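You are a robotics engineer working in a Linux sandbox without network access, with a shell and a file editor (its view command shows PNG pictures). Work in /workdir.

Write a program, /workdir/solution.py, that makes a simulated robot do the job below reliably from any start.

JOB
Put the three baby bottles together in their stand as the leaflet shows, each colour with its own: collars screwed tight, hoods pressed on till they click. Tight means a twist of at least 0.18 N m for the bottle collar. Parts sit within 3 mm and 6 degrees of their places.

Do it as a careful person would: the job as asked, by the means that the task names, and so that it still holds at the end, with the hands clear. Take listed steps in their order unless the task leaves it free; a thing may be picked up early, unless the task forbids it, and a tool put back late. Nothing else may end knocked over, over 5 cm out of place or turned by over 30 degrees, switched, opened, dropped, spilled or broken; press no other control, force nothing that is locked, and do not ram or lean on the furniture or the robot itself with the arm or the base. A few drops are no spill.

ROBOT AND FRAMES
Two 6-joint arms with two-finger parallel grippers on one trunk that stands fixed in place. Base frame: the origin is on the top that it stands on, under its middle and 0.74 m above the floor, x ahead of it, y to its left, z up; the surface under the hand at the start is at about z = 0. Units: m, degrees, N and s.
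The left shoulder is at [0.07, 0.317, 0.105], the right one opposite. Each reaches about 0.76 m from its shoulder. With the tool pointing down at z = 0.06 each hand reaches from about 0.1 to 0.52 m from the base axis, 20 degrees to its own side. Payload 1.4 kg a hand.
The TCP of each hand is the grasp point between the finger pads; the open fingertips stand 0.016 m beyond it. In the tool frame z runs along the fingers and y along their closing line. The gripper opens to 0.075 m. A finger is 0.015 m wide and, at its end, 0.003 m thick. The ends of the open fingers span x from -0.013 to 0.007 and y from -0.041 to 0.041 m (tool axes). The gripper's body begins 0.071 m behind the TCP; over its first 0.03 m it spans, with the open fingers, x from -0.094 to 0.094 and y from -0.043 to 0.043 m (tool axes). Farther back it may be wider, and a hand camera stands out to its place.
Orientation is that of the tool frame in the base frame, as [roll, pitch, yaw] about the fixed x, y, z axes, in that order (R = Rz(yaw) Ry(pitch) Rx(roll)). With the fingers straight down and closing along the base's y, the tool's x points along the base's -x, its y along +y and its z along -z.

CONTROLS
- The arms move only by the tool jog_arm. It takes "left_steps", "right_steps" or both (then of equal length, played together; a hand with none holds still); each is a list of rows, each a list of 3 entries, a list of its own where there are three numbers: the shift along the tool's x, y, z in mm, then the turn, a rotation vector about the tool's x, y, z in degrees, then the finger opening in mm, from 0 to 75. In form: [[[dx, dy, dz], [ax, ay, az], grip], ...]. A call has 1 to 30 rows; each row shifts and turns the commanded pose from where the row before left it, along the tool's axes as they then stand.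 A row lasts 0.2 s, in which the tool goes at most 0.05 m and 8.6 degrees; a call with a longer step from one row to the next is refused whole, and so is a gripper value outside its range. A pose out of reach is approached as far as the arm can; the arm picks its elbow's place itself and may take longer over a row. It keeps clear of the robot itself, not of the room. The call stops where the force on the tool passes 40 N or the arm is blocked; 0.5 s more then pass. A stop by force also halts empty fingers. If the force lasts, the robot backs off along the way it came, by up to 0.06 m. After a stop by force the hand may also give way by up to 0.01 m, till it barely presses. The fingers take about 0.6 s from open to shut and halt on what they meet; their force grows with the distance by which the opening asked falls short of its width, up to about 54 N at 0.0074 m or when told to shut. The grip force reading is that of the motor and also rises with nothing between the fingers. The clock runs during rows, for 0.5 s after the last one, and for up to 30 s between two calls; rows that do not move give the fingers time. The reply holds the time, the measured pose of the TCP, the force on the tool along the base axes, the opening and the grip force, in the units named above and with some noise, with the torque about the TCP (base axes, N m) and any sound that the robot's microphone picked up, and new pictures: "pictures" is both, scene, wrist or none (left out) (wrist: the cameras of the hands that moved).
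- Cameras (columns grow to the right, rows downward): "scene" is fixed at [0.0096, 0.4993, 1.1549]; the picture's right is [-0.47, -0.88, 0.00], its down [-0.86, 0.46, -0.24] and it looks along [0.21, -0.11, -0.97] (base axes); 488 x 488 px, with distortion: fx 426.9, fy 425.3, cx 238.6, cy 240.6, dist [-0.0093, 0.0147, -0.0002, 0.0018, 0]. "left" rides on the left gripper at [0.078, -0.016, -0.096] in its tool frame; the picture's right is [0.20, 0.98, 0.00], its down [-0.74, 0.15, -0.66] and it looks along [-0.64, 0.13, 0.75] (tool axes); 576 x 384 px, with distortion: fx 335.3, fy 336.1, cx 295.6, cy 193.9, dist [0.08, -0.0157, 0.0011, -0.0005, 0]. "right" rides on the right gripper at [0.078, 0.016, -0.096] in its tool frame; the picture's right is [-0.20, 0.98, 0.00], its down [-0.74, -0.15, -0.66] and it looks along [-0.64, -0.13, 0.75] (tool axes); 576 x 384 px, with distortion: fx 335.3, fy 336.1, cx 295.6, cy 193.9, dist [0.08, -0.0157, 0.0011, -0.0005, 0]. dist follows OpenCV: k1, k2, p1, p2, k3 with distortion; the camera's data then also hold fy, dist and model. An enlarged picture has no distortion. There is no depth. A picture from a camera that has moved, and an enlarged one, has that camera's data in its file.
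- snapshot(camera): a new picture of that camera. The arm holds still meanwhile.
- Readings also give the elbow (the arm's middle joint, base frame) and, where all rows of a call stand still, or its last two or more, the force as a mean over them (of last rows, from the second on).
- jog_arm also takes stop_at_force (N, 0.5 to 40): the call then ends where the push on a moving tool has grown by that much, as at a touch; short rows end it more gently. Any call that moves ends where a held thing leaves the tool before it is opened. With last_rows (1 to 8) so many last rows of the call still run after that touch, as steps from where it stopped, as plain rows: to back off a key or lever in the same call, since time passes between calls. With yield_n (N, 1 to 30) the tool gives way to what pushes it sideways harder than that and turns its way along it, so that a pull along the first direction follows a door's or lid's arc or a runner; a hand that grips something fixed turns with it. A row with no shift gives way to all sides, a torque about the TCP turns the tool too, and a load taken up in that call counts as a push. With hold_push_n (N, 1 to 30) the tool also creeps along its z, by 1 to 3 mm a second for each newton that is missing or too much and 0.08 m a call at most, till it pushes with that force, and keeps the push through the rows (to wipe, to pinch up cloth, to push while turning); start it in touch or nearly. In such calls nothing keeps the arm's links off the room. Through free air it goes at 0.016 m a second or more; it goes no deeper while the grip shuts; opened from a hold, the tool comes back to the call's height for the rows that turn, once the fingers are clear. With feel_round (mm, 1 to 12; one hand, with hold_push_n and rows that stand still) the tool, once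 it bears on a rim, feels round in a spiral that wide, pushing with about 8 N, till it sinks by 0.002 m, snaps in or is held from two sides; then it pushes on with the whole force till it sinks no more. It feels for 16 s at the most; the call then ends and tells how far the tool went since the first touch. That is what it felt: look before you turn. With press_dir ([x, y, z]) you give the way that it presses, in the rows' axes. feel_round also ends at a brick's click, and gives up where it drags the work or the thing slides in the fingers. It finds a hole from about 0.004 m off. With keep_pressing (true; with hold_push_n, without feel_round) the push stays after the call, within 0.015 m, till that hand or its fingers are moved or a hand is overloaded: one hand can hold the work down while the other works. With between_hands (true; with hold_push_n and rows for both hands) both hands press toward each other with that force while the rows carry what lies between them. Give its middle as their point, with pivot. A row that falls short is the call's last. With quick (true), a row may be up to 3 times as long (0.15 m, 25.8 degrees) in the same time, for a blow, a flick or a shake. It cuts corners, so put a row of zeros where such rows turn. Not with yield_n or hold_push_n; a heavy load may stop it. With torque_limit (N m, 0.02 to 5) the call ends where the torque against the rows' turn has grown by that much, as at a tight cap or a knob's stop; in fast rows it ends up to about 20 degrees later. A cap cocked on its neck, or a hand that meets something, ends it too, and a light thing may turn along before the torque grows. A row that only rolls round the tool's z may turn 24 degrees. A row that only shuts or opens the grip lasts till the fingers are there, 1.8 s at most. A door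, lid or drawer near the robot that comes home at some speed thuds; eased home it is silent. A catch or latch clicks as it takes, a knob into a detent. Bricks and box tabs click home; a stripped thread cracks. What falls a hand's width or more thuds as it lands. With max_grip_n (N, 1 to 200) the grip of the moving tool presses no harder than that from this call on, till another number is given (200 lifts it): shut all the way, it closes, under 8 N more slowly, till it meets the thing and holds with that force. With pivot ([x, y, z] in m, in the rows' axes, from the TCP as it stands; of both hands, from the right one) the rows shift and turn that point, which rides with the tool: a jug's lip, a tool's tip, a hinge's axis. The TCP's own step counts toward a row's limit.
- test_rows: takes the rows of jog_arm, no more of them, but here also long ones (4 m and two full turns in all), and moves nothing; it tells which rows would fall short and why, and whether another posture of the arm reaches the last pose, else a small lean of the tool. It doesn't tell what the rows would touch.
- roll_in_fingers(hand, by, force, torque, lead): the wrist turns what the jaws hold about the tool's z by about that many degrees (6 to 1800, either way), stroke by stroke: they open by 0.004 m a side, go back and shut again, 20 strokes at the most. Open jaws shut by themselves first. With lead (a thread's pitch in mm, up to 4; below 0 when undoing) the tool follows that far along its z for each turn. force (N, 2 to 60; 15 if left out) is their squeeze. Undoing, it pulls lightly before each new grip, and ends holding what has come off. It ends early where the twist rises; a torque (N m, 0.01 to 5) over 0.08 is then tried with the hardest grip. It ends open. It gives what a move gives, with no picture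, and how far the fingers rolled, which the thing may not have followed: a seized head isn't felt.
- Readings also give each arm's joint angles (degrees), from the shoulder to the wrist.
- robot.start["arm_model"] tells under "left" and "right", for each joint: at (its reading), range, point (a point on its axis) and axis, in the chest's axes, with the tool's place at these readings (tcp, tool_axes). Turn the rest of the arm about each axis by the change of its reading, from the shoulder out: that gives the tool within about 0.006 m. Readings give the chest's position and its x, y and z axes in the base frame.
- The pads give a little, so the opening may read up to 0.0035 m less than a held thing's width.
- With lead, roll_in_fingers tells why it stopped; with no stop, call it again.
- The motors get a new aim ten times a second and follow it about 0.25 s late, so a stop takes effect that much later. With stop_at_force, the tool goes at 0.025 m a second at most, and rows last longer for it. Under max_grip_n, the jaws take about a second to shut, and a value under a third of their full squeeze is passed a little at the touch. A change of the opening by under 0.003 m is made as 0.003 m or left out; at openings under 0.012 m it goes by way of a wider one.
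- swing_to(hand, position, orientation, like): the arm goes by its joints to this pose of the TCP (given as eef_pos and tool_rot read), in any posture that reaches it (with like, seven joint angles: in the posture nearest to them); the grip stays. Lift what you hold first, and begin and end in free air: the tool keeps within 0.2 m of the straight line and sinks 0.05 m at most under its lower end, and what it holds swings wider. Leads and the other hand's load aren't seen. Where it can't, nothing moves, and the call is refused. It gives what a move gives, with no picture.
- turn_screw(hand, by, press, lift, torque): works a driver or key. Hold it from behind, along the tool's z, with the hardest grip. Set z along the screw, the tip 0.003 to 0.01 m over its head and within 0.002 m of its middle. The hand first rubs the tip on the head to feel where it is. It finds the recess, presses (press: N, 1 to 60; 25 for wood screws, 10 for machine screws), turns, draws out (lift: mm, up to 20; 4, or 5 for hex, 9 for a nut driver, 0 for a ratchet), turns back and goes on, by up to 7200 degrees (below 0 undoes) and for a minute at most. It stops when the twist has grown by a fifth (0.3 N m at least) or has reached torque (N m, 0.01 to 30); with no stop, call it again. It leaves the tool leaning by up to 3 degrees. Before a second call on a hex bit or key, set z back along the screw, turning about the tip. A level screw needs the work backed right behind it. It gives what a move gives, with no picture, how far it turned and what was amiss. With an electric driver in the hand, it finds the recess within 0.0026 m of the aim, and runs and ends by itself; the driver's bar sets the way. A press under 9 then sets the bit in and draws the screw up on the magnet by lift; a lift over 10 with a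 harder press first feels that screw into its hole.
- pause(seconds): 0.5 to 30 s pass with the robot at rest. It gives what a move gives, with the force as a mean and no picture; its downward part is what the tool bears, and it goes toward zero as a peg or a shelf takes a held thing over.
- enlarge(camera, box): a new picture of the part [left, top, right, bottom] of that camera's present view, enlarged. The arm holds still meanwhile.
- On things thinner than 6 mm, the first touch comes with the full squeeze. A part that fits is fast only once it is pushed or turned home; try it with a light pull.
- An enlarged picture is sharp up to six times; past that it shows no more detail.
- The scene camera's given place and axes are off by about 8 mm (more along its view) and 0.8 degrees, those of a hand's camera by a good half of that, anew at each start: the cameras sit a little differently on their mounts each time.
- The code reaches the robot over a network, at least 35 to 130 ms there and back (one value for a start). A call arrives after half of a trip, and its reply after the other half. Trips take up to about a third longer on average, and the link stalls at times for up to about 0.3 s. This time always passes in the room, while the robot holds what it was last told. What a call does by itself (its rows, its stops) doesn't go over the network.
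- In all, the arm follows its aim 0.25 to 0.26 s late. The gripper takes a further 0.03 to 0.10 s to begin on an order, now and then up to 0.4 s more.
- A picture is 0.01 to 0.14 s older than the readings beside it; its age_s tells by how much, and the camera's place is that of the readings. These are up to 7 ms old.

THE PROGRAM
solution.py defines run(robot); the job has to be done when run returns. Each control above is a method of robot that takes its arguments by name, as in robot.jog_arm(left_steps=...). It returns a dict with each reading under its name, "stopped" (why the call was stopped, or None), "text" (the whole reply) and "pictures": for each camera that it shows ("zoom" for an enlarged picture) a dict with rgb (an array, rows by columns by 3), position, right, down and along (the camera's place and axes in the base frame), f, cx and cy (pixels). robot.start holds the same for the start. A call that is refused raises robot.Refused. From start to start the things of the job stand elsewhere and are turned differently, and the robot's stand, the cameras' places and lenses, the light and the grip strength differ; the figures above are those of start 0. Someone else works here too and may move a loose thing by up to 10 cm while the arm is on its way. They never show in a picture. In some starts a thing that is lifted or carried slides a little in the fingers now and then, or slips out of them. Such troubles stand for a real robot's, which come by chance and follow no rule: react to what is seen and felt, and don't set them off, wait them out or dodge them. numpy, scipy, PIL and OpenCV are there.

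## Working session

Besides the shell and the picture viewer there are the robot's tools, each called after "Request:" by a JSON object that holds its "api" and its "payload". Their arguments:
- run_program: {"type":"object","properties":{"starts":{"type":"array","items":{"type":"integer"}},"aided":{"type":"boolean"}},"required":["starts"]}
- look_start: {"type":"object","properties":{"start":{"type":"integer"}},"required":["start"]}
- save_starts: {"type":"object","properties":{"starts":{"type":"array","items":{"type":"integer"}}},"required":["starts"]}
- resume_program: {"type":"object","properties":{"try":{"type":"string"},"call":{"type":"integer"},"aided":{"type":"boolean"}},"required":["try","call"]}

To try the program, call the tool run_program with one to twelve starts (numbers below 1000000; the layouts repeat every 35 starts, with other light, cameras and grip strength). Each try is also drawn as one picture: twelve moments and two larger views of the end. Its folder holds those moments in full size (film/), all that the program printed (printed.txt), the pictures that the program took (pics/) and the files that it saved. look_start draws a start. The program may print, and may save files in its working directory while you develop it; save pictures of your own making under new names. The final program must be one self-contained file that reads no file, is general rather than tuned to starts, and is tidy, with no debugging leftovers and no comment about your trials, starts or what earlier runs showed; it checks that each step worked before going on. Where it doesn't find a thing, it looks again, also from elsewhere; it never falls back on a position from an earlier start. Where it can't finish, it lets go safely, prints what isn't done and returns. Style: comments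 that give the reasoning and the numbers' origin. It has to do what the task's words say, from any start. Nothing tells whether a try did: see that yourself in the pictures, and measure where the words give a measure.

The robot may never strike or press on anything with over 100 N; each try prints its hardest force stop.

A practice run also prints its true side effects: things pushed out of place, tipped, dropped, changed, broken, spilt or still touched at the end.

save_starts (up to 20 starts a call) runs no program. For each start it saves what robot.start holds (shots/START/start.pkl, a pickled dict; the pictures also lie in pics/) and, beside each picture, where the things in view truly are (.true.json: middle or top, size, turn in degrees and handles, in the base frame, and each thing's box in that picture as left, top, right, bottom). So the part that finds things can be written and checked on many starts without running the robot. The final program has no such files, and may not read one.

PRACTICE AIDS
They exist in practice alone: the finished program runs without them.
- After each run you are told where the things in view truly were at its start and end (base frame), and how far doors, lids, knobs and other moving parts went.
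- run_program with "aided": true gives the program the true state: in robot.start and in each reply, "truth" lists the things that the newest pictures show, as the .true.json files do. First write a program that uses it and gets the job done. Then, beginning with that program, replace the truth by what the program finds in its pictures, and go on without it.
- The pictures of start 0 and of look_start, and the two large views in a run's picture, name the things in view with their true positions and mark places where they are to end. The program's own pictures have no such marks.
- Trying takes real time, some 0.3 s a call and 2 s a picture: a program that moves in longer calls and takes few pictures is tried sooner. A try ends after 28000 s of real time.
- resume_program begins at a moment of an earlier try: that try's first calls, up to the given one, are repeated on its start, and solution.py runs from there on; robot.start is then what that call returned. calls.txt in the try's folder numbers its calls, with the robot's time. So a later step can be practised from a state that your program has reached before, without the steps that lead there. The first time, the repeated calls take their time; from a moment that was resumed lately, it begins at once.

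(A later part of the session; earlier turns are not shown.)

```bash
cd /workdir; cat src/60_job.py
```

```text
# ------------------------------------------------------------------------------ the job

# The leaflet's order. A stack is a ring and what stands in it.
PARTS = ("bottle", "vent", "teat", "collar", "hood")
PITCH, TIGHT = .003, .0975                          # the thread's pitch, and the tight collar's foot over the bottle's
BULB, PINCH = .0122, .0095                          # a teat's bulb, and the opening asked to hold it with some 10 N
ATTEMPTS = 16                                       # for each part in one round; a change of grip counts as one


def next_sort(stack):
    """The colour and kind of the part that an unfinished stack takes next."""
    kind = PARTS[len(stack) - 1]
    return {"vent": "blue", "teat": "beige"}.get(kind, stack[0].colour), kind


def base_of(stack, kind):
    return stack[0] if kind == "bottle" else stack[:2][-1]


def seat_of(stack, kind):
    """Where the foot of a part belongs. The parts of a stack are tied in the filter, so the top
    one, which was seen last, tells as well as any."""
    return np.r_[stack[-1].place[:2], base_of(stack, kind).place[2] + HANDLING[kind].seat]


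class Planner(Scout):
    """Chooses arms and grips."""

    def seating(self, arm, grip, stack):
        """The ease of putting a part in its seat with this grip, and the tool's axes for it."""
        how, lean = HANDLING[grip.kind], lean_of(grip)
        if not how.leans[0] - 10 < lean < how.leans[1] + 10 or height_of(grip) < how.lowest:
            return 0, None
        score, R = ease(arm, self.room(arm, stack), grip, (seat_of(stack, grip.kind) + how.drop * UP)[None],
                        UP[None], how.clear - how.drop)
        outside = max(how.leans[0] - lean, lean - how.leans[1], 0)
        liking = 1 - abs(abs(lean) - how.best) / 200 - .2 * (lean < 0) - outside / 25
        return score.max() * liking, R[0, score.argmax()]

    def relays(self, part, stack):
        """Poses on bare wood in which the part could be put down to be gripped anew, and how
        easily it would get to its seat from each."""
        long = part.kind in ("bottle", "vent")
        spots = np.array([np.r_[spot, 0] for spot in self.table.spots(.06 if long else .04)]).reshape(-1, 3)
        others = np.array([t.middle() for t in self.world.things if t is not part and not t.holder])
        reach = norm(spots[:, None] - list(BASE.values()), axis=-1).min(1)
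        alone = norm(spots[:, None, :2] - others[:, :2], axis=-1).min(1) > .1
        spots = spots[(reach > .17) & (reach < .5) & (spots[:, 0] > .14) & (spots[:, 0] < self.leaflet[0] - .08)
                      & (spots[:, 1] > self.wall + .2) & alone]
        if not len(spots):
            raise Trouble("no free place on the table")
        chosen = [spots[norm(spots - stack[0].place, axis=1).argmin()]]
        while len(chosen) < min(len(spots), 12):    # spread out, but near the stand for choice
            apart = norm(spots[:, None] - chosen, axis=-1).min(1)
            chosen.append(spots[np.argmax(apart / (.15 + norm(spots - stack[0].place, axis=1)) ** 2)])
        # On its side a part may roll. Let go at a tilt, it rights itself: this keeps within three
        # quarters of the angle at which its middle would be over its foot's edge. A vent can't
        # stand, and let go with its tube a little raised it drops onto its side.
        axes = tilted(LYING.get(part.kind, 90), 16)
        if part.kind == "vent":
            axes, ends = axes + tilted(105, 16), np.arange(32) % 16
        else:
            for tilt in range(0, {"bottle": 15, "hood": 45}.get(part.kind, 60), 15):
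                axes += tilted(tilt, 12 if tilt else 1)
            ends = np.minimum(np.arange(len(axes)), 16)                 # the pose in which each comes to rest
        poses = [Thing(part.kind, part.colour, 0 * UP, axis) for axis in axes]
        places = np.array(chosen)[:, None] - [pose.middle() * [1, 1, 0] + pose.lowest()[2] * UP for pose in poses]
        axes = np.broadcast_to(axes, places.shape)
        resting = [x[:, :ends.max() + 1].reshape(-1, 3) for x in (places, axes)]
        # From a pose that leads nowhere it is at least within easy reach for another change of grip.
        onward = .14 - .1 * norm(resting[0] - [.3, stack[0].place[1], 0], axis=1) + .02 * resting[1][:, 2]
        for arm in self.arms:
            for grip in (grip_on(part, lean) for lean in range(-65, 66, 10)):
                final = self.seating(arm, grip, stack)[0]
                if final > FEASIBLE:
                    score = ease(arm, self.room(arm, [part]), grip, *resting, LIFT)[0].max(1)
                    onward = np.maximum(onward, np.minimum(score, final))
        onward = onward.reshape(len(chosen), -1)[:, ends]
        onward *= np.interp(axes[..., 2], *(([-.25, 0], [.4, 1]) if long else ([0, .7, .97, 1], [.3, .5, .7, 1])))
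        return places.reshape(-1, 3), axes.reshape(-1, 3), onward.ravel()

    def relay(self, arm, grip, part, relays):
        """The best of these poses for a grip: its worth, place, axis and the tool's axes."""
        places, axes, onward = relays
        score, R = ease(arm, self.room(arm, [part]), grip, places, axes, LIFT)
        worth = np.minimum(score, onward[:, None] + .1 * score * onward[:, None]) * (score > FEASIBLE)
        i, j = np.unravel_index(worth.argmax(), worth.shape)
        return worth[i, j], places[i], axes[i], R[i, j]

    def choose_grip(self, part, stack, spare=SPARE):
        """The arm, grip, tool's axes and spare opening that take the part to its seat, or else to a
        relay; None if none do."""
        picks = []
        for arm in self.arms:
            room = self.room(arm, [part])
            for rank, height in enumerate(HANDLING[part.kind].heights):
                for grip in filter(fits_hand, (grip_on(part, lean, height) for lean in range(-145, 146, 5))):
                    opening = width_of(grip) + spare
                    score, R = ease(arm, room, grip, part.place[None], part.axis[None], LIFT, opening)
                    if score.max() > FEASIBLE:
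                        picks.append((score.max() * .8 ** rank, arm, grip, R[0, score.argmax()]))
        picks.sort(key=lambda pick: -pick[0])

        def both(first, second):
            return (min(first, second) + .1 * (first + second)) * (second > 0)

        finals = [self.seating(arm, grip, stack)[0] for _, arm, grip, _ in picks]
        worths = [both(pick[0], final * (final > FEASIBLE + .05)) for pick, final in zip(picks, finals)]
        if picks and max(worths) < .5:
            relays, tried = self.relays(part, stack), set()
            for i, (score, arm, grip, _) in enumerate(picks):
                sort = arm, round(lean_of(grip) / 15), round(height_of(grip), 2)
                if sort not in tried and (len(tried) < 16 or max(worths) <= 0):
                    tried.add(sort)
                    worths[i] = max(worths[i], .6 * both(score, self.relay(arm, grip, part, relays)[0]))
        if max(worths, default=0) > 0:
            return *picks[np.argmax(worths)][1:], spare
        return self.choose_grip(part, stack, SNUG) if spare > SNUG else None

    def choose_push(self, part, dragging=False):
        """The arm, the tool's axes, and the start and end of a push with the shut fingertips that
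        takes a part a few centimetres toward more room and easier reach. Pushes are drawn at random.
        With no room behind the part, the fingertips come down on it or into it and drag it."""
        n = 6000
        way, heading, roll = about(2, CHANCE.uniform(0, 2 * np.pi, (3, n)))
        way, R = way[..., 0], heading @ about(1, np.pi - CHANCE.uniform(0, rad(65), n)) @ roll
        height = part.highest() - .009 if dragging else max(part.lowest()[2], 0) + .012
        middle = np.r_[part.middle()[:2], height] - R @ TIPS
        starts = middle - CHANCE.uniform(.025, .08, (n, 1)) * way * (not dragging)
        ends = middle + (.05 if dragging else .02) * way
        own = part_balls(part)
        tracks = own[:, :3] + np.array([0, .015, .03, .045])[:, None, None, None] * way[:, None]
        choices = []
        for arm in self.arms:
            room, rest = self.room(arm, [part] * dragging), self.room(arm, [part])
            balls, gaps = hand_balls(arm.side, 0), rest.gap(tracks, own[:, 3])
            q = inverse(arm.foot(), np.array([starts + LIFT * upward(R), starts, ends]), R)
            usable = (arm.leeway(q).min(0) > .08) & (abs(R[:, 2, 1]) < .6) & (gaps.min(0) > min(gaps[0, 0], 0) - .002)
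            for i in np.nonzero(usable & ~arm.bars(q).any(0))[0][:400]:
                free = min(*room.gap_at(arm.foot(), q[:2, i], balls), *rest.gap_at(arm.foot(), q[2:, i], balls))
                if free > .004:
                    # The hands reach best about 0.33 m from their feet.
                    far = abs(norm(tracks[-1, i, 0] - list(BASE.values()), axis=1).min() - .33)
                    choices.append((gaps[-1, i] + min(free, .01) - .6 * far - .2 * norm(ends[i] - starts[i]),
                                    arm, R[i], starts[i], ends[i]))
        if choices:
            return max(choices, key=lambda choice: choice[0])[1:]
        if dragging:
            raise Trouble(f"no grip on the {part}, and no way to push it")
        return self.choose_push(part, True)

    def choose_stroke(self, stack):
        """The arm and grip with the widest free swing round the collar: also the azimuths of its
        start and end, and one between them at which the hand can come down."""
        collar, choices = stack[-1], []
        places = stack[1].place + np.outer([HANDLING["collar"].seat, TIGHT], UP)
        for arm in self.arms:
            room = self.room(arm, stack)
            for lean in range(10, 45, 5):
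                grip = grip_on(collar, lean)
                free = ease(arm, room, grip, places, np.array([UP, UP]), 0, OPEN)[0].min(0) > .35
                way_in = ease(arm, room, grip, places[:1], UP[None], LIFT, OPEN)[0][0]
                for i in np.nonzero(free & (way_in > FEASIBLE))[0]:
                    ahead, back = (min(np.cumprod(np.roll(free, -i)[:0:-1][::way]).sum(), 8) for way in (-1, 1))
                    choices.append((ahead + back + 4 * way_in[i] - lean / 10 + 2 * (arm is self.busy),
                                    arm, grip, AZIMUTHS[i] + rad(10) * np.array([ahead, 0, -back])))
        if not choices:
            raise Trouble(f"no room to turn the {collar}")
        return max(choices, key=lambda choice: choice[0])[1:]


class Job(Planner):
    def __init__(self, robot):
        super().__init__(robot)
        self.fast = set()                           # names of the tight collars and of the hoods that have clicked
        self.attempts = Counter()                   # by colour and stage
        self.serving = None                         # the colour that is being worked on

    # -------------------------------------------------------------------------- picking and placing

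    def hover(self, arm, p, R, rise, extra=.02):
        """Go to `rise` above a pose, or somewhat higher if the arm reaches."""
        q = inverse(arm.foot(), p + np.linspace(rise, rise + extra, 5)[:, None] * upward(R), R)
        good = (arm.leeway(q) > .05) & (self.room(arm).gap_at(arm.foot(), np.nan_to_num(q), arm.balls()) > .005)
        if arm.leeway(q[:1]) < 0:
            raise Trouble(f"the {arm.side} arm does not reach")
        arm.goal = q[0]
        self.go(arm, q[np.nonzero(good)[0].max(initial=0)])

    def lift(self, arm, rise):
        """Rise by as much of this as the arm can."""
        p, R = arm.pose()
        lifts = np.arange(.005, rise + .001, .005)
        reached = np.cumprod(arm.leeway(inverse(arm.foot(), p + lifts[:, None] * upward(R), R)) > .015).sum()
        if reached:
            arm.expect(arm.slide(p + lifts[reached - 1] * upward(R), R))
            arm.rebase()

    def lower(self, arm, p, R, step, force):
        """Go down to a pose, or to a touch; returns how far short that is. The joints' friction can
        feel like a touch, but only once."""
        for _ in range(2):
            through = arm.slide(p, R, step, stop_at_force=force)
            short = (arm.pose()[0] - p)[2]
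            if short < (.004 if through else .002):
                break
            arm.expect(through or "row's line" in arm.halt)
        return short

    def holds(self, arm, grip):
        # The pads give by up to 3.5 mm. Empty jaws go to the opening asked and rest there with no force.
        return -.006 < arm.opening - width_of(grip) < .004 and arm.reading("gripper_force") > 2

    def pick(self, part, arm, grip, R, spare):
        arm.grip, ground = width_of(grip) + spare, 0

        def pose():
            p, R_now = tool_for(grip, part.place, part.axis, R)
            # Of slanting jaws the lower one has to touch first: the upper one would roll the part out.
            p = p + .006 * R_now[2, 1] * R_now[:, 1]
            dig = max(part.lowest()[2] + .001 + lowest_finger(R_now, arm.grip), ground) - p[2]
            # The fingertips reach 9 mm beyond the middle of the pads: any higher, they would miss the axis.
            if dig > .0095:
                raise Trouble(f"the fingers do not get down round the {part}")
            return p + max(dig, 0) * upward(R_now), R_now

        def check(may_be_dark):
            for _ in range(3):
                before = part.middle()
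                if self.look(arm).get(part) == 0 and not may_be_dark or part not in self.world.things:
                    arm.goal = None
                    raise Trouble(f"the {part} is no longer where it was")
                if norm(part.middle() - before) < .005:
                    break

        self.hover(arm, *pose(), LIFT)
        check(False)
        p, R = pose()                               # the close look may have moved it toward something
        way = inverse(arm.foot(), p + np.linspace(0, LIFT, 4)[:, None] * upward(R), R)
        if self.room(arm, [part]).gap_at(arm.foot(), way, arm.balls()).min() < -.001:
            raise Trouble(f"no room for the hand round the {part}")
        arm.settle(p + (LIFT - .01) * upward(R), R, .002, 2)
        self.lower(arm, p, R, .012, 12)
        touched = bool(arm.halt)                    # the table or a board, whose friction would keep the jaws open
        check(True)                                 # it now lies in the hand's shadow
        ground = (arm.pose()[0][2] + .001) * touched
        arm.settle(*pose(), .0012, 2)
        arm.set_grip(PINCH * (part.kind == "teat"), HANDLING[part.kind].force)
        if not self.holds(arm, grip):
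            raise Trouble(f"the grip on the {part} failed at {1000 * arm.opening:.0f} mm")
        # The jaws have centred it and turned it square to themselves. A teat's bulb gives, and all of it with it.
        held, height = part.within(*arm.pose()), height_of(grip)
        axis = unit(held.axis * [1, 0, 1])
        dent = np.array([0, np.sqrt(np.clip(1 - arm.opening / BULB, .01, .3)), 0]) * (part.kind == "teat")
< truncated lines 257-368 >
...A hood rests a little high till it is pressed.
        height, sunk = HANDLING[kind].seat + .002 * (kind == "hood"), .004 if kind == "hood" else .003
        if len(stack) > 1:
            self.world.shake(stack[1:], np.array([.0008, .0008, 0]))
        for attempt in range(4):
            part = self.on_top(stack)               # a better fit may have replaced it in the last look
            if not part:
                break
            score = (self.inspect(part) if attempt or not self.busy else self.look(self.busy)).get(part)
            if part not in self.world.things:
                continue
            if score == 0 and attempt:
                self.world.shake([part], .003, rad(8))
            elif score:
                off = part.middle() - base_of(stack, kind).at(height + MIDDLE[kind])
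                # The task allows 3 mm and 6 degrees; a single look has to show it well within that.
                misfit = max(norm(off[:2]) / .003, abs(off[2]) / sunk, angle_between(part.axis, UP) / rad(6))
                if misfit < (.65 if attempt == 0 else 1):
                    return part
                if attempt > 1:
                    break
        return None

    def accept(self, stack):
        """Count the part on top to the stack if it sits there; True if it does."""
        part = self.on_top(stack) and self.sitting(stack)
        if part:
            self.world.tie(part, base_of(stack, part.kind), HANDLING[part.kind].seat,
                           [.001, .001, .003 if part.kind in ("collar", "hood") else .0004], rad(.7))
            part.seated = True
            stack.append(part)
            print(f"{part} placed")
        return bool(part)

    def add_part(self, stack):
        """Take the stack's next part one stage on: to its seat, or to where it can be gripped better."""
        colour, kind = next_sort(stack)
        attempts = self.attempts[stack[0].colour, len(stack)]
        carried_over = self.busy and self.busy.load
        if not carried_over:
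            if self.accept(stack):
                return
            part = self.on_top(stack) or self.find(colour, kind, attempts)
            if any(part is self.on_top(other) for other in self.stacks.values() if other is not stack):
                return                              # vents and teats are alike, but that one has its bottle
            choice = self.choose_grip(part, stack)
            if not choice:                          # perched in its seat, or wedged against something
                return self.push_down(part, stack, [7]) if part is self.on_top(stack) else self.nudge(part)
            self.pick(part, *choice)
        arm, part = self.busy, self.busy.load
        score, R = self.seating(arm, part, stack)
        # After trouble with a part in the hand, a new grip is tried every other time.
        if score < FEASIBLE or carried_over and attempts % 2 == 0:
            return self.set_down(arm, stack)
        arm.heard = ""
        self.put(arm, stack, R)
        if kind == "hood" and "snap" in arm.heard:
            self.fast.add(str(part))
        if not self.accept(stack):
            self.world.dropped.add((colour, kind))
            raise Trouble(f"the {part} does not sit in its place")

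    # -------------------------------------------------------------------------- screwing and pressing

    def screw(self, stack):
        """Turn the collar on in strokes. The bottle spins freely in its ring and is held only by the
        friction under its foot, about 0.02 N m for each newton of push: so the push is the clutch."""
        bottle, collar = stack[1], stack[-1]
        arm, grip, (start, way_in, end) = self.choose_stroke(stack)

        def poses(a, b):
            R = about(2, np.linspace(a, b, int(abs(b - a) / rad(7)) + 2)[1:]) @ swing(grip.axis, UP)
            return collar.place - R @ grip.place, R

        def pose(a):
            return [x[-1] for x in poses(a, a)]

        def swing_round(a, b):
            arm.expect(arm.play(arm.motors_for(inverse(arm.foot(), *poses(a, b))), rest=1))

        arm.grip = OPEN
        self.hover(arm, *pose(way_in), LIFT, .01)
        self.look(arm)
        arm.expect(arm.slide(*pose(way_in), .012))
        azimuth, turned, since_down, stops = way_in, 0, 0, 0
        while True:
            swing_round(azimuth, start)
            azimuth = start
            self.world.shake([collar], np.array([0, 0, .001]))
            self.world.shake(stack[1:], np.array([.0005, .0005, 0]))
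            self.look(arm)
            # The collar comes down by 7 mm in all. One that jams high up is cocked on its thread.
            high = collar.place[2] - bottle.place[2] - TIGHT
            down = high < .0025
            since_down *= down
            if down and stops >= 2 or since_down > rad(900) or turned > rad(2200) or stops >= 5:
                break
            arm.settle(*pose(start), .0012, 2)
            arm.set_grip(0, 32)
            if not self.holds(arm, grip):
                raise Trouble(f"the grip on the {collar} failed")
            p, R = poses(start, end)
            p[:, 2] = arm.pose()[0][2] - np.linspace(0, PITCH * (start - end) / (2 * np.pi), len(p))
            q = np.array([arm.posture(), *inverse(arm.foot(), p, R)])
            pushing = arm.motors_for(q) + arm.yielding(q, PADS, 18 if since_down < rad(450) else 25)
            arm.play([(arm.aim + pushing[0]) / 2, pushing[0]], rest=1)
            through = arm.play(pushing[1:], rest=1, torque_limit=.25)
            stroke = max(-turn_of(arm.pose()[1] @ pose(start)[1].T)[2], 0)
            azimuth, turned, since_down = start - stroke, turned + stroke, since_down + stroke
            stops = stops + 1 if "torque" in arm.halt else 0
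            if through:
                arm.play([arm.motors_for(q[-1])], rest=0)
            arm.set_grip(OPEN)
        swing_round(azimuth, way_in)
        self.lift(arm, LIFT + .015)
        if not (down and stops >= 2):
            raise Trouble(f"the {collar} does not get tight")
        self.fast.add(str(collar))
        print(f"{collar} tight")

    def push_down(self, part, stack, forces):
        """Press on a part's top with shut fingertips, so that no hard grip has to carry the push.
        The forces are tried in turn till it clicks."""
        top, choices = BULK[part.kind][-1][2] / 1000, []
        for arm in self.arms:
            room = self.room(arm, [*stack, part])
            for lean in range(15, 50, 5):
                grip = grip_on(part, lean, top, TIPS)
                score, R = ease(arm, room, grip, (part.at(top) - top * UP)[None], UP[None], .015, 0)
                choices.append((score.max() - lean / 200 + .2 * (arm is self.busy), arm, R[0, score.argmax()]))
        _, arm, R = max(choices, key=lambda choice: choice[0])
        self.hover(arm, part.at(top) - R @ TIPS, R, .015, .01)
        self.look(arm)
        arm.set_grip(0, 10)
        p = part.at(top) - R @ TIPS
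        arm.settle(p + .004 * UP, R, .001, 3)
        arm.heard = ""
        arm.slide(p - .001 * UP, R, .004)
        for force in forces:
            q = inverse(arm.foot(), np.r_[p[:2], arm.pose()[0][2]], R)
            through = arm.play([arm.motors_for(q) + arm.yielding(q, TIPS, force)], rest=3)
            if "snap" in arm.heard or not through:
                break
        arm.play([arm.motors_for(q)], rest=0)
        if "snap" in arm.heard:
            self.fast.add(str(part))
        self.lift(arm, .025)
        arm.set_grip(OPEN)
        if part in self.world.things:
            self.world.shake([part], np.array([.0005, .0005, .002]), 0 if part.seated else rad(6))

    def press(self, stack):
        hood = stack[-1]
        self.push_down(hood, stack, (7, 13, 19, 25, 30, 34))        # push fits take 5 to about 25 N
        if str(hood) not in self.fast:
            raise Trouble(f"the {hood} did not click")
        print(f"{hood} clicked")

    # -------------------------------------------------------------------------- the whole

    def recover(self, trouble):
        """After any trouble: note a lost part, open an empty hand and get it out of the thick."""
        print(f"trouble: {trouble}")
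        for arm in self.arms:
            arm.shunned += [] if arm.goal is None else [arm.goal]
            arm.goal = None
        arm = self.busy
        if not arm:
            return
        # The same grip would be stopped again. Seats can't be moved, so the way to them is not barred.
        if arm.halt and not arm.load:
            arm.barred.append(arm.posture())
        arm.play([arm.motors])
        if arm.load and not self.holds(arm, arm.gripped):
            part = arm.load
            self.world.dropped.add((part.colour, part.kind))
            seat = seat_of(self.stacks[self.serving], part.kind)
            if norm((part.carried(*arm.pose()).place - seat)[:2]) < .015:
                self.release(arm, seat, UP)         # it may have fallen into its place
            else:
                self.world.lose(part)
                arm.load = None
        if not arm.load and arm.grip <= PINCH:
            arm.set_grip(min(arm.opening + SPARE, OPEN))
        if self.room(arm).gap_at(arm.foot(), arm.posture()[None], arm.balls()) < .02:
            self.back_out(arm)

    def back_out(self, arm):
        """Rise out of the thick. If the robot's guard or a joint's end bars the straight way up, rise
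        in small steps that lean at random, and come no nearer to anything."""
        goal = arm.pose()[0][2] + LIFT - .01
        with suppress(Trouble):
            self.lift(arm, LIFT)
        for _ in range(12):
            (p, R), room = arm.pose(), self.room(arm)
            if p[2] > goal:
                return
            places = p + CHANCE.normal([0, 0, .012], [.005, .005, .003], (100, 3))
            q = inverse(arm.foot(), places, turn(CHANCE.normal(0, rad(4), (100, 3))) @ R)
            q = np.array([arm.posture(), *q[arm.leeway(q) > .015]])
            gaps = room.gap_at(arm.foot(), q, arm.balls())
            steps = q[1:][gaps[1:] > min(gaps[0], .01) - .001]
            if not len(steps):
                return
            with suppress(Trouble):
                arm.follow(steps[:1])

    def review(self, stack):
        """The stack's top was missed in several pictures. If its ring is missing too, the whole
        stand has been moved; if not, that part is checked anew."""
        ring, top = stack[0], stack[-1]
        self.world.shake(sum(self.stacks.values(), []), np.array([.003, .003, 0]))
        try:
            gone = not any(self.inspect(ring).get(ring) for _ in range(4)) and ring.credit < SURE
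        except Trouble as trouble:
            return self.recover(trouble)
        top.credit = 1.9 * SURE
        if gone:
            self.follow_stand()
        elif top.kind not in ("ring", "collar") and str(top) not in self.fast:
            stack.pop().seated = False

    def follow_stand(self):
        """Seek the rings anew, keeping above all that stands in them, and put that where they are."""
        print("the stand has been moved")
        parts = sum(self.stacks.values(), [])
        self.floor = max(part.highest() for part in parts)
        for part in parts:
            self.world.lose(part)
        for colour, stack in self.stacks.items():
            stack[0] = self.find(colour, "ring")
            stack[0].seated = True
            for base, part in zip(stack, stack[1:]):
                part.place, part.axis, part.credit = np.r_[base.place[:2], part.place[2]], UP, 1.9 * SURE
                self.world.add(part, .01, rad(6))
                self.world.tie(part, base, part.place[2] - base.place[2], [.001] * 3, rad(.7))
        self.floor = BOARD

    def stage(self, stack):
        """From 1 for the bare ring to 6; a half less while the collar or the hood is loose."""
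        return len(stack) - .5 * (stack[-1].kind in ("collar", "hood") and str(stack[-1]) not in self.fast)

    def open_steps(self):
        """The stage, the attempts so far and the colour of each stack that can still be worked on."""
        stages = {colour: self.stage(stack) for colour, stack in self.stacks.items()}
        return [(stage, self.attempts[colour, stage], colour) for colour, stage in stages.items()
                if stage < 6 and self.attempts[colour, stage] < ATTEMPTS]

    def assemble(self):
        """Do each of the leaflet's steps for all three bottles before the next. Only a part that
        has used up its attempts is passed over."""
        self.attempts.clear()
        for arm in self.arms:
            arm.barred.clear()
        while True:
            holding = self.busy and self.busy.load
            for stack in self.stacks.values():
                if stack[-1].credit < 0 and not holding:
                    self.review(stack)
            steps = self.open_steps()
            if holding:                             # the part in the hand comes first
                steps = [step for step in steps if step[2] == self.serving]
                if not steps:
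                    self.empty_hand()
                    continue
            if not steps:
                return
            stage, _, self.serving = min(steps)
            try:
                {4.5: self.screw, 5.5: self.press}.get(stage, self.add_part)(self.stacks[self.serving])
            except Trouble as trouble:
                self.recover(trouble)
            self.attempts[self.serving, stage] += 1
            for arm in self.arms:
                arm.goal = None

    def empty_hand(self):
        """Put down a part that can't be fitted; as a last resort, on whatever is below it."""
        arm = self.busy
        for _ in range(3):
            try:
                if arm.load:
                    self.set_down(arm, self.stacks[self.serving])
            except Trouble as trouble:
                self.recover(trouble)
        if arm.load:
            p, R = arm.pose()
            with suppress(Trouble):
                self.lower(arm, p - arm.load.carried(p, R).lowest()[2] * UP, R, .01, 6)
            down = arm.load.carried(*arm.pose())
            with suppress(Trouble):
                self.let_go(arm, down.place, down.axis, LIFT)

    def report(self):
        for colour in COLOURS:
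            stage = self.stage(self.stacks[colour]) if self.stacks else 1
            step = {4.5: "tightening the collar", 5.5: "pressing the hood on"}.get(stage)
            print(f"{colour} bottle done" if stage == 6 else
                  f"not done: the {colour} bottle, from {step or 'fitting the ' + PARTS[int(stage) - 1]} on")


def run(robot):
    job = Job(robot)
    try:
        job.survey()
        for _ in range(2):                          # what was in the way in one round may be gone in the next
            job.assemble()
    except Trouble as trouble:
        job.recover(trouble)
    with suppress(Trouble):
        job.park()
    job.report()
```

```bash
cd /workdir; sed -n 255,372p src/60_job.py; cat src/50_job.py
```

```text
        axis = unit(held.axis * [1, 0, 1])
        dent = np.array([0, np.sqrt(np.clip(1 - arm.opening / BULB, .01, .3)), 0]) * (part.kind == "teat")
        arm.gripped = Thing(part.kind, part.colour, held.at(height) * [1, 0, 1] - height * axis, axis, dent)
        arm.load = part
        self.fast.discard(str(part))
        self.world.renew(part, arm.gripped, .002, rad(4), arm)
        if part.colour in COLOURS:                  # there is only one of it
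            for twin in self.best(part.colour, part.kind):
                if twin is not part:
                    self.world.remove(twin)
        self.lift(arm, LIFT + .02)
        self.watch(arm)

    def watch(self, arm, stack=()):
        """Look at the held part, which may have slid in the fingers, and at the stack below it. All
        pictures show the part alike and share their errors, so each starts from the grip as taken."""
        part = arm.load
        for shift, tilt in ((.0015, 4), (.006, 12)):
            if not self.holds(arm, arm.gripped):
                raise Trouble(f"the {part} has slipped")
            self.world.renew(part, arm.gripped, np.array([shift, .0007, shift]), rad(tilt), arm)
            shown = self.look(arm)
            if shown.get(part) != 0:
                break
        if tilt > 4 and (shown.get(part) or 0) > .7:
            arm.gripped = copy(part)
        if stack and shown.get(part) == 0:
            raise Trouble(f"the {part} does not lie in the fingers as it did")
        if stack and stack[-1].credit < 0 and not shown.get(stack[-1]):
            raise Trouble(f"the {stack[-1]} is no longer where it was")

    def release(self, arm, place, axis):
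        """The held part is expected to come to rest like this."""
        part, arm.load = arm.load, None
        self.world.renew(part, Thing(part.kind, part.colour, place, axis), .003, rad(6))
        part.credit, part.best, part.sense = 1.9 * SURE, 0, .15

    def let_go(self, arm, place, axis, rise):
        self.release(arm, place, axis)
        arm.set_grip(width_of(arm.gripped) + SPARE)
        self.lift(arm, rise)

    def set_down(self, arm, stack):
        part = arm.load
        worth, place, axis, R = self.relay(arm, part, part, self.relays(part, stack))
        if worth <= 0:
            raise Trouble(f"no place to put the {part} down")
        self.hover(arm, *tool_for(part, place, axis, R), LIFT)
        self.watch(arm)
        p, R = tool_for(part, place, axis, R)
        p[2] = max(p[2], lowest_finger(R, arm.opening + SPARE) + .002)
        arm.settle(p + .012 * UP, R, .0015, 3)
        self.lower(arm, p - .0015 * UP, R, .004, 6)
        down = part.carried(*arm.pose())
        if axis[2] < .9:
            self.world.dropped.add((part.colour, part.kind))
        if axis[2] > .5:
            down.place[2], down.axis = down.lowest()[2], UP
        self.let_go(arm, down.place, down.axis, LIFT + .02)
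        self.look(arm)

    def nudge(self, part):
        arm, R, start, end = self.choose_push(part)
        arm.set_grip(0, 10)
        self.hover(arm, start, R, LIFT)
        short = self.lower(arm, start, R, .006, 6)
        if short < .014:                            # if they have come down on the part, they keep some weight on it
            arm.slide(end + max(short - .004, 0) * UP, R, .006, stop_at_force=10)
        self.world.dropped.add((part.colour, part.kind))
        self.world.lose(part)
        self.lift(arm, LIFT + .02)

    def put(self, arm, stack, R):
        """Lower the held part into its seat, steering by pictures that show both."""
        part, how = arm.load, HANDLING[arm.load.kind]

        def pose(rise):
            return tool_for(part, seat_of(stack, part.kind) + rise * UP, UP, R)

        def line_up(rise, within):
            for _ in range(4):
                self.watch(arm, stack)
                if self.on_top(stack) and self.on_top(stack).credit > SURE:
                    raise Trouble(f"there is a {part} in that place already")
                held = part.carried(*arm.pose())
                off = held.place - seat_of(stack, part.kind) - rise * UP
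                if norm(off[:2]) < within and abs(off[2]) < .003 and angle_between(held.axis, UP) < rad(2):
                    break
                arm.settle(*pose(rise), .8 * within, 3)

        self.hover(arm, *pose(0), how.clear)
        line_up(how.clear, .0025)
        for _ in range(3):
            arm.settle(*pose(how.entry + .004), .0015, 2)
            line_up(how.entry + .004, .001 if part.kind in ("collar", "hood", "teat") else .0014)
            short = self.lower(arm, *pose(how.drop), .004, 8) + min(how.drop, 0)
            if short < .004:
                return self.let_go(arm, seat_of(stack, part.kind), UP, max(how.clear, LIFT) + .015)
            self.world.shake(stack[1:] or stack, np.array([.001, .001, 0]) * (len(stack) > 1))
            self.lift(arm, how.entry + .006 - short)
        raise Trouble(f"the {part} does not go in")

    def on_top(self, stack):
        """The part that a stack takes next, if one lies loose in or about its seat."""
        if len(stack) > len(PARTS):
            return None
        colour, kind = next_sort(stack)
        middle = seat_of(stack, kind) + MIDDLE[kind] * UP
        return next((t for t in self.best(colour, kind) if not t.holder and norm(t.middle() - middle) < .035), None)

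    def sitting(self, stack):
        """The part on top, if it proves to be upright on the stack's axis at the height of its seat."""
        kind = next_sort(stack)[1]
        # A hood rests a little high till it is pressed.
        height, sunk = HANDLING[kind].seat + .002 * (kind == "hood"), .004 if kind == "hood" else .003
        if len(stack) > 1:
            self.world.shake(stack[1:], np.array([.0008, .0008, 0]))
        for attempt in range(4):


# ------------------------------------------------------------------------------ looking about

class Scout:
    """Moves the arms through the room and keeps the picture of it up to date."""

    def __init__(self, robot):
        self.arms = [Arm(robot, side) for side in SIDES]
        self.world, self.table = World(self.arms), Table()
        self.lookouts = {arm: lookouts(arm) for arm in self.arms}
        self.open_view = {arm: View(arm, robot.start["pictures"][arm.side]) for arm in self.arms}
        self.busy, self.eyes, self.stacks = None, [], {}
        # Till the survey knows better, a standing bottle may be anywhere and the walls are near.
        self.pegs, self.leaflet, self.wall, self.floor = [], (.45, -1, 1), -.6, .125
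        self.area = np.stack(np.meshgrid(np.arange(.02, .64, .04), np.arange(-.84, .9, .04), [.02]), -1).reshape(-1, 3)

    def room(self, arm, but=()):
        """The room as this arm finds it, with the other one parked."""
        other = self.arms[arm is self.arms[0]]
        (joints, axes, _), tip = chain(other.foot(), PARKED[other.side]), forward(other.foot(), PARKED[other.side])[0]
        rods = [(0 * UP, UP, .045), (0 * UP, .14 * UP, .07), (joints[4], tip, .1)]      # the camera's mast; that hand
        for base in BASE.values():                  # each arm's post, and its foot plate with the guard's margin
            rods += [(base, base + .1 * UP, LINK), (base - [0, .125, 0], base + [0, .125, 0], .052)]
        rods += [(joints[1] - .055 * axes[1], joints[1] + .055 * axes[1], .05)]
        rods += [(a, b, .055) for a, b in zip(joints[1:4], joints[2:5])]
        things = [t for t in self.world.things if not t.holder and t not in but]
        return Room(things, self.pegs, rods, self.leaflet, self.wall, self.floor)

    def park(self):
        if self.busy:
            self.busy.follow(route(self.busy, PARKED[self.busy.side], self.room(self.busy)))
        self.busy = None

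    def go(self, arm, q):
        if arm is not self.busy:
            self.park()
        self.busy = arm
        arm.follow(route(arm, q, self.room(arm)))

    def look(self, arm):
        covered = [part for stack in self.stacks.values() for part in stack[2:-1]]
        return self.world.study(arm.snapshot().developed(), covered)

    def face(self, arms, points, need, thing=None):
        """Bring a camera to where it shows the most of the points, each counted by its need, and from
        another side than the last looks. Returns that arm; the need of what it shows is cut."""
        choices = []
        for arm in arms:
            q, view, room = self.lookouts[arm], self.open_view[arm], self.room(arm, [thing])
            (p, R), (place, axes) = forward(arm.foot(), q), arm.camera()
            eyes = p + R @ place
            rays = np.float32(points[need > .01]) - np.float32(eyes[:, None])
            local = rays @ np.float32(R @ axes)
            clearing = cv2.distanceTransform(np.uint8(~view.finger_mask()), cv2.DIST_L2, 0)
            shows = ramp(sample(clearing, view.pixel(local)) * local[..., 2] / view.f, .012, .05 if thing else .035)
            shows *= ramp(-norm(rays, axis=-1), -.55, -.15 if thing else -.3)
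            gain = shows @ need[need > .01] / (1 + .08 * norm(q - arm.posture(), axis=1))
            gain *= 1 if arm is self.busy else .6   # changing arms takes a while
            for eye in self.eyes[-8:]:
                gain *= .3 + .7 * ramp(norm(eyes - eye, axis=1), .03, .14)
            if thing:                               # neither end on nor grazing
                slant = deg(np.arccos(abs(unit(rays[:, 0]) @ thing.axis)))
                gain *= ramp(slant, 5, 35) * ramp(-unit(rays[:, 0])[:, 2], .2, .6)
            best = np.argsort(-gain * (arm.leeway(q) > .03))[:400]
            best = best[room.gap_at(arm.foot(), q[best], hand_balls(arm.side, OPEN)) > .03]
            if thing and len(best):
                sight = eyes[best, None] + rays[best] * np.linspace(.3, .92, 12)[:, None]
                gain[best] *= .3 + .7 * ramp(room.gap(sight, 0), .005, .025)
            choices += [(gain[i], arm, q[i], eyes[i], shows[i]) for i in best]
        for _, arm, q, eye, shows in sorted(choices, key=lambda choice: -choice[0])[:1]:
            self.eyes.append(eye)
            arm.grip = OPEN
            self.go(arm, q)
            need[need > .01] *= 1 - .6 * shows
            return arm
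        raise Trouble("no place to look from")

    def inspect(self, thing, arm=None):
        arm = arm or min(self.arms, key=lambda a: norm(thing.place - a.foot()) - .08 * (a is self.busy))
        return self.look(self.face([arm], thing.middle()[None], np.ones(1), thing))

    def best(self, colour, kind):
        """The loose things of a sort, the surest first."""
        things = [t for t in self.world.things if (t.colour, t.kind) == (colour, kind) and not t.seated]
        return sorted(things, key=lambda t: -min(t.credit, 1.3 * SURE) - t.best)

    def survey(self):
        """Calibrate both arms, and find the stand, the parts and what else is in the way."""
        for arm in self.arms:
            # The wrist is near the end of its range, so the hand leans outward as it rises.
            (p, R), pitch_axis = arm.pose(), chain(0, arm.posture())[1][1]
            arm.slide(p + (.2 - p[2]) * UP, turn(rad(-22) * pitch_axis) @ R, .03)
            arm.follow([PARKED[arm.side]])
        views, (x, y, _) = [], self.area.T
        for arm in self.arms:
            need, own = 1. * (x > .15) * (x < .52) * (abs(y - arm.foot()[1] / 3) < .33), []
            while len(own) < 6:
                own.append(self.face([arm], self.area, need).snapshot())
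            arm.wood = wood_tint(own)
            self.world.learn_mount(own)
            for view in own:
                self.world.study(view.developed())
            views += own

        def sweep(need, enough, most):
            for _ in range(most):
                if enough():
                    break
                doubtful = [t.middle() for t in self.world.things if t.credit < SURE]
                points, needs = np.array([*self.area, *doubtful]), np.r_[need, [6] * len(doubtful)]
                arm = self.face(self.arms, points, needs)
                views.append(arm.snapshot())
                self.world.study(views[-1].developed())
                need[:] = np.maximum(needs[:len(need)], .02 * (need > 0))

        rings = {(colour, "ring") for colour in COLOURS}
        sweep(1. * (x > .15) * (abs(y) < .45), lambda: not rings & self.world.missing(), 20)
        if rings & self.world.missing():
            raise Trouble("the stand was not found")
        self.stacks = {colour: self.best(colour, "ring")[:1] for colour in COLOURS}
        for ring, in self.stacks.values():
            ring.seated = True
        # The boards lie on either side of the stand, the leaflet behind it, a wall beyond the right board.
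        middle = np.mean([ring.place[1] for ring, in self.stacks.values()])
        self.wall, self.leaflet = min(middle - .75, -.6), (.45, middle - .31, middle + .31)
        self.area = self.area[abs(y - middle - .02) < .58]
        need = 1. * (norm(self.area[:, None] - list(BASE.values()), axis=-1).min(1) > .09)
        sweep(need, lambda: (need > .45).mean() < .04 and not self.world.missing(), 45)
        for view in views:
            self.table.add(view.developed())
        self.leaflet = self.world.leaflet = self.table.leaflet(middle)
        self.world.weed()
        sweep(need, lambda: not self.world.missing(), 15)
        self.pegs, self.floor = self.table.pegs(self.world.things, self.leaflet), BOARD
        for thing in [t for t in self.world.things if t.credit <= SURE and not t.seated]:
            if (thing.colour, thing.kind) not in self.world.missing():
                self.world.remove(thing)

    def find(self, colour, kind, skip=0):
        """A loose part of this sort, just seen from near by. One that is gone is sought where it
        was first, and then all over the table."""
        need = np.full(len(self.area), .05)
        for looks in range(30):
            parts = self.best(colour, kind)
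            if looks > 5:                           # something may have knocked it over
                self.world.dropped.add((colour, kind))
            if not parts:
                for place in self.world.last_seen.pop((colour, kind), []):
                    need += np.exp(-norm(self.area[:, :2] - place[:2], axis=1) ** 2 / .12 ** 2)
                need /= need.max()
                self.look(self.face(self.arms, self.area, need))
                continue
            part = parts[skip % len(parts)]
            score = self.inspect(part).get(part)
            if score is None:
                part.credit -= .15
            unsure = self.world.two_faced(part) and part.sense < (.15 if kind == "bottle" else .08)
            if score and part in self.world.things and part.credit > SURE and not unsure:
                return part
        raise Trouble(f"no {colour} {kind} found")
```

Request:
{"api": "run_program", "payload": {"starts": [2035]}}

```text
start 2035: the program ran to its end; ended at 1410 s after 832 calls; force stops 0; side effects: none; picture: runs/047_start2035/film.png
truly, at the start (base frame, m): bottle stand middle [0.416, -0.289, 0.016], turned -37.0 degrees; baby bottle middle [0.395, 0.11, 0.063], turned 78.0 degrees; bottle vent middle [0.193, 0.133, 0.012], turned -157.0 degrees; bottle teat middle [0.169, -0.017, 0.019], turned 136.0 degrees; baby bottle middle [0.512, -0.02, 0.063], turned -125.0 degrees; bottle vent middle [0.545, 0.248, 0.012], turned -85.0 degrees; bottle teat middle [0.339, 0.016, 0.027], turned 35.0 degrees; baby bottle middle [0.31, 0.111, 0.063], turned 120.0 degrees; bottle vent middle [0.415, 0.202, 0.017], turned 2.0 degrees; bottle teat middle [0.428, 0.018, 0.027], turned -90.0 degrees; bottle collar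 middle [0.548, -0.502, 0.019], turned -1.0 degrees; teat hood middle [0.356, -0.581, 0.032], turned -167.0 degrees; bottle collar middle [0.203, -0.607, 0.019], turned 88.0 degrees; teat hood middle [0.445, -0.566, 0.032], turned 3.0 degrees; bottle collar middle [0.399, -0.655, 0.022], turned -2.0 degrees; teat hood middle [0.198, -0.445, 0.028], turned 82.0 degrees
truly, at the end (base frame, m): bottle stand middle [0.417, -0.289, 0.016], turned -37.0 degrees; baby bottle middle [0.347, -0.236, 0.064], turned -64.0 degrees; baby bottle middle [0.417, -0.288, 0.064], turned -176.0 degrees; bottle teat middle [0.417, -0.288, 0.146], turned 5.0 degrees; baby bottle middle [0.488, -0.342, 0.064], turned 36.0 degrees; bottle collar middle [0.347, -0.236, 0.12], turned -119.0 degrees; teat hood middle [0.347, -0.236, 0.15], turned -121.0 degrees; bottle collar middle [0.417, -0.288, 0.12], turned 148.0 degrees; teat hood middle [0.417, -0.288, 0.15], turned 23.0 degrees; bottle collar middle [0.488, -0.342, 0.12], turned -90.0 degrees; teat hood middle [0.488, -0.342, 0.15], turned -156.0 degrees; drip dish middle [0.095, 0.465, 0.023], turned -90.0 degrees; drip grid middle [0.095, 0.562, 0.017], turned -90.0 degrees; drying board middle [0.055, 0.51, 0.004], turned -90.0 degrees; yellow towel middle [0.284, 0.496, 0.015], its own corners [[0.179, 0.369, 0.001], [0.37, 0.378, 0.002], [0.381, 0.619, 0.001], [0.188, 0.613, 0.001]], 33% lying open; drying board middle [0.377, -0.565, 0.004], turned -87.0 degrees
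green bottle placed
pink bottle placed
yellow bottle placed
blue vent placed
blue vent placed
blue vent placed
trouble: the grip on the beige teat failed at 14 mm
beige teat placed
beige teat placed
beige teat placed
green collar placed
pink collar placed
yellow collar placed
green collar tight
pink collar tight
yellow collar tight
green hood placed
pink hood placed
yellow hood placed
green hood clicked
pink hood clicked
yellow hood clicked
green bottle done
pink bottle done
yellow bottle done
```

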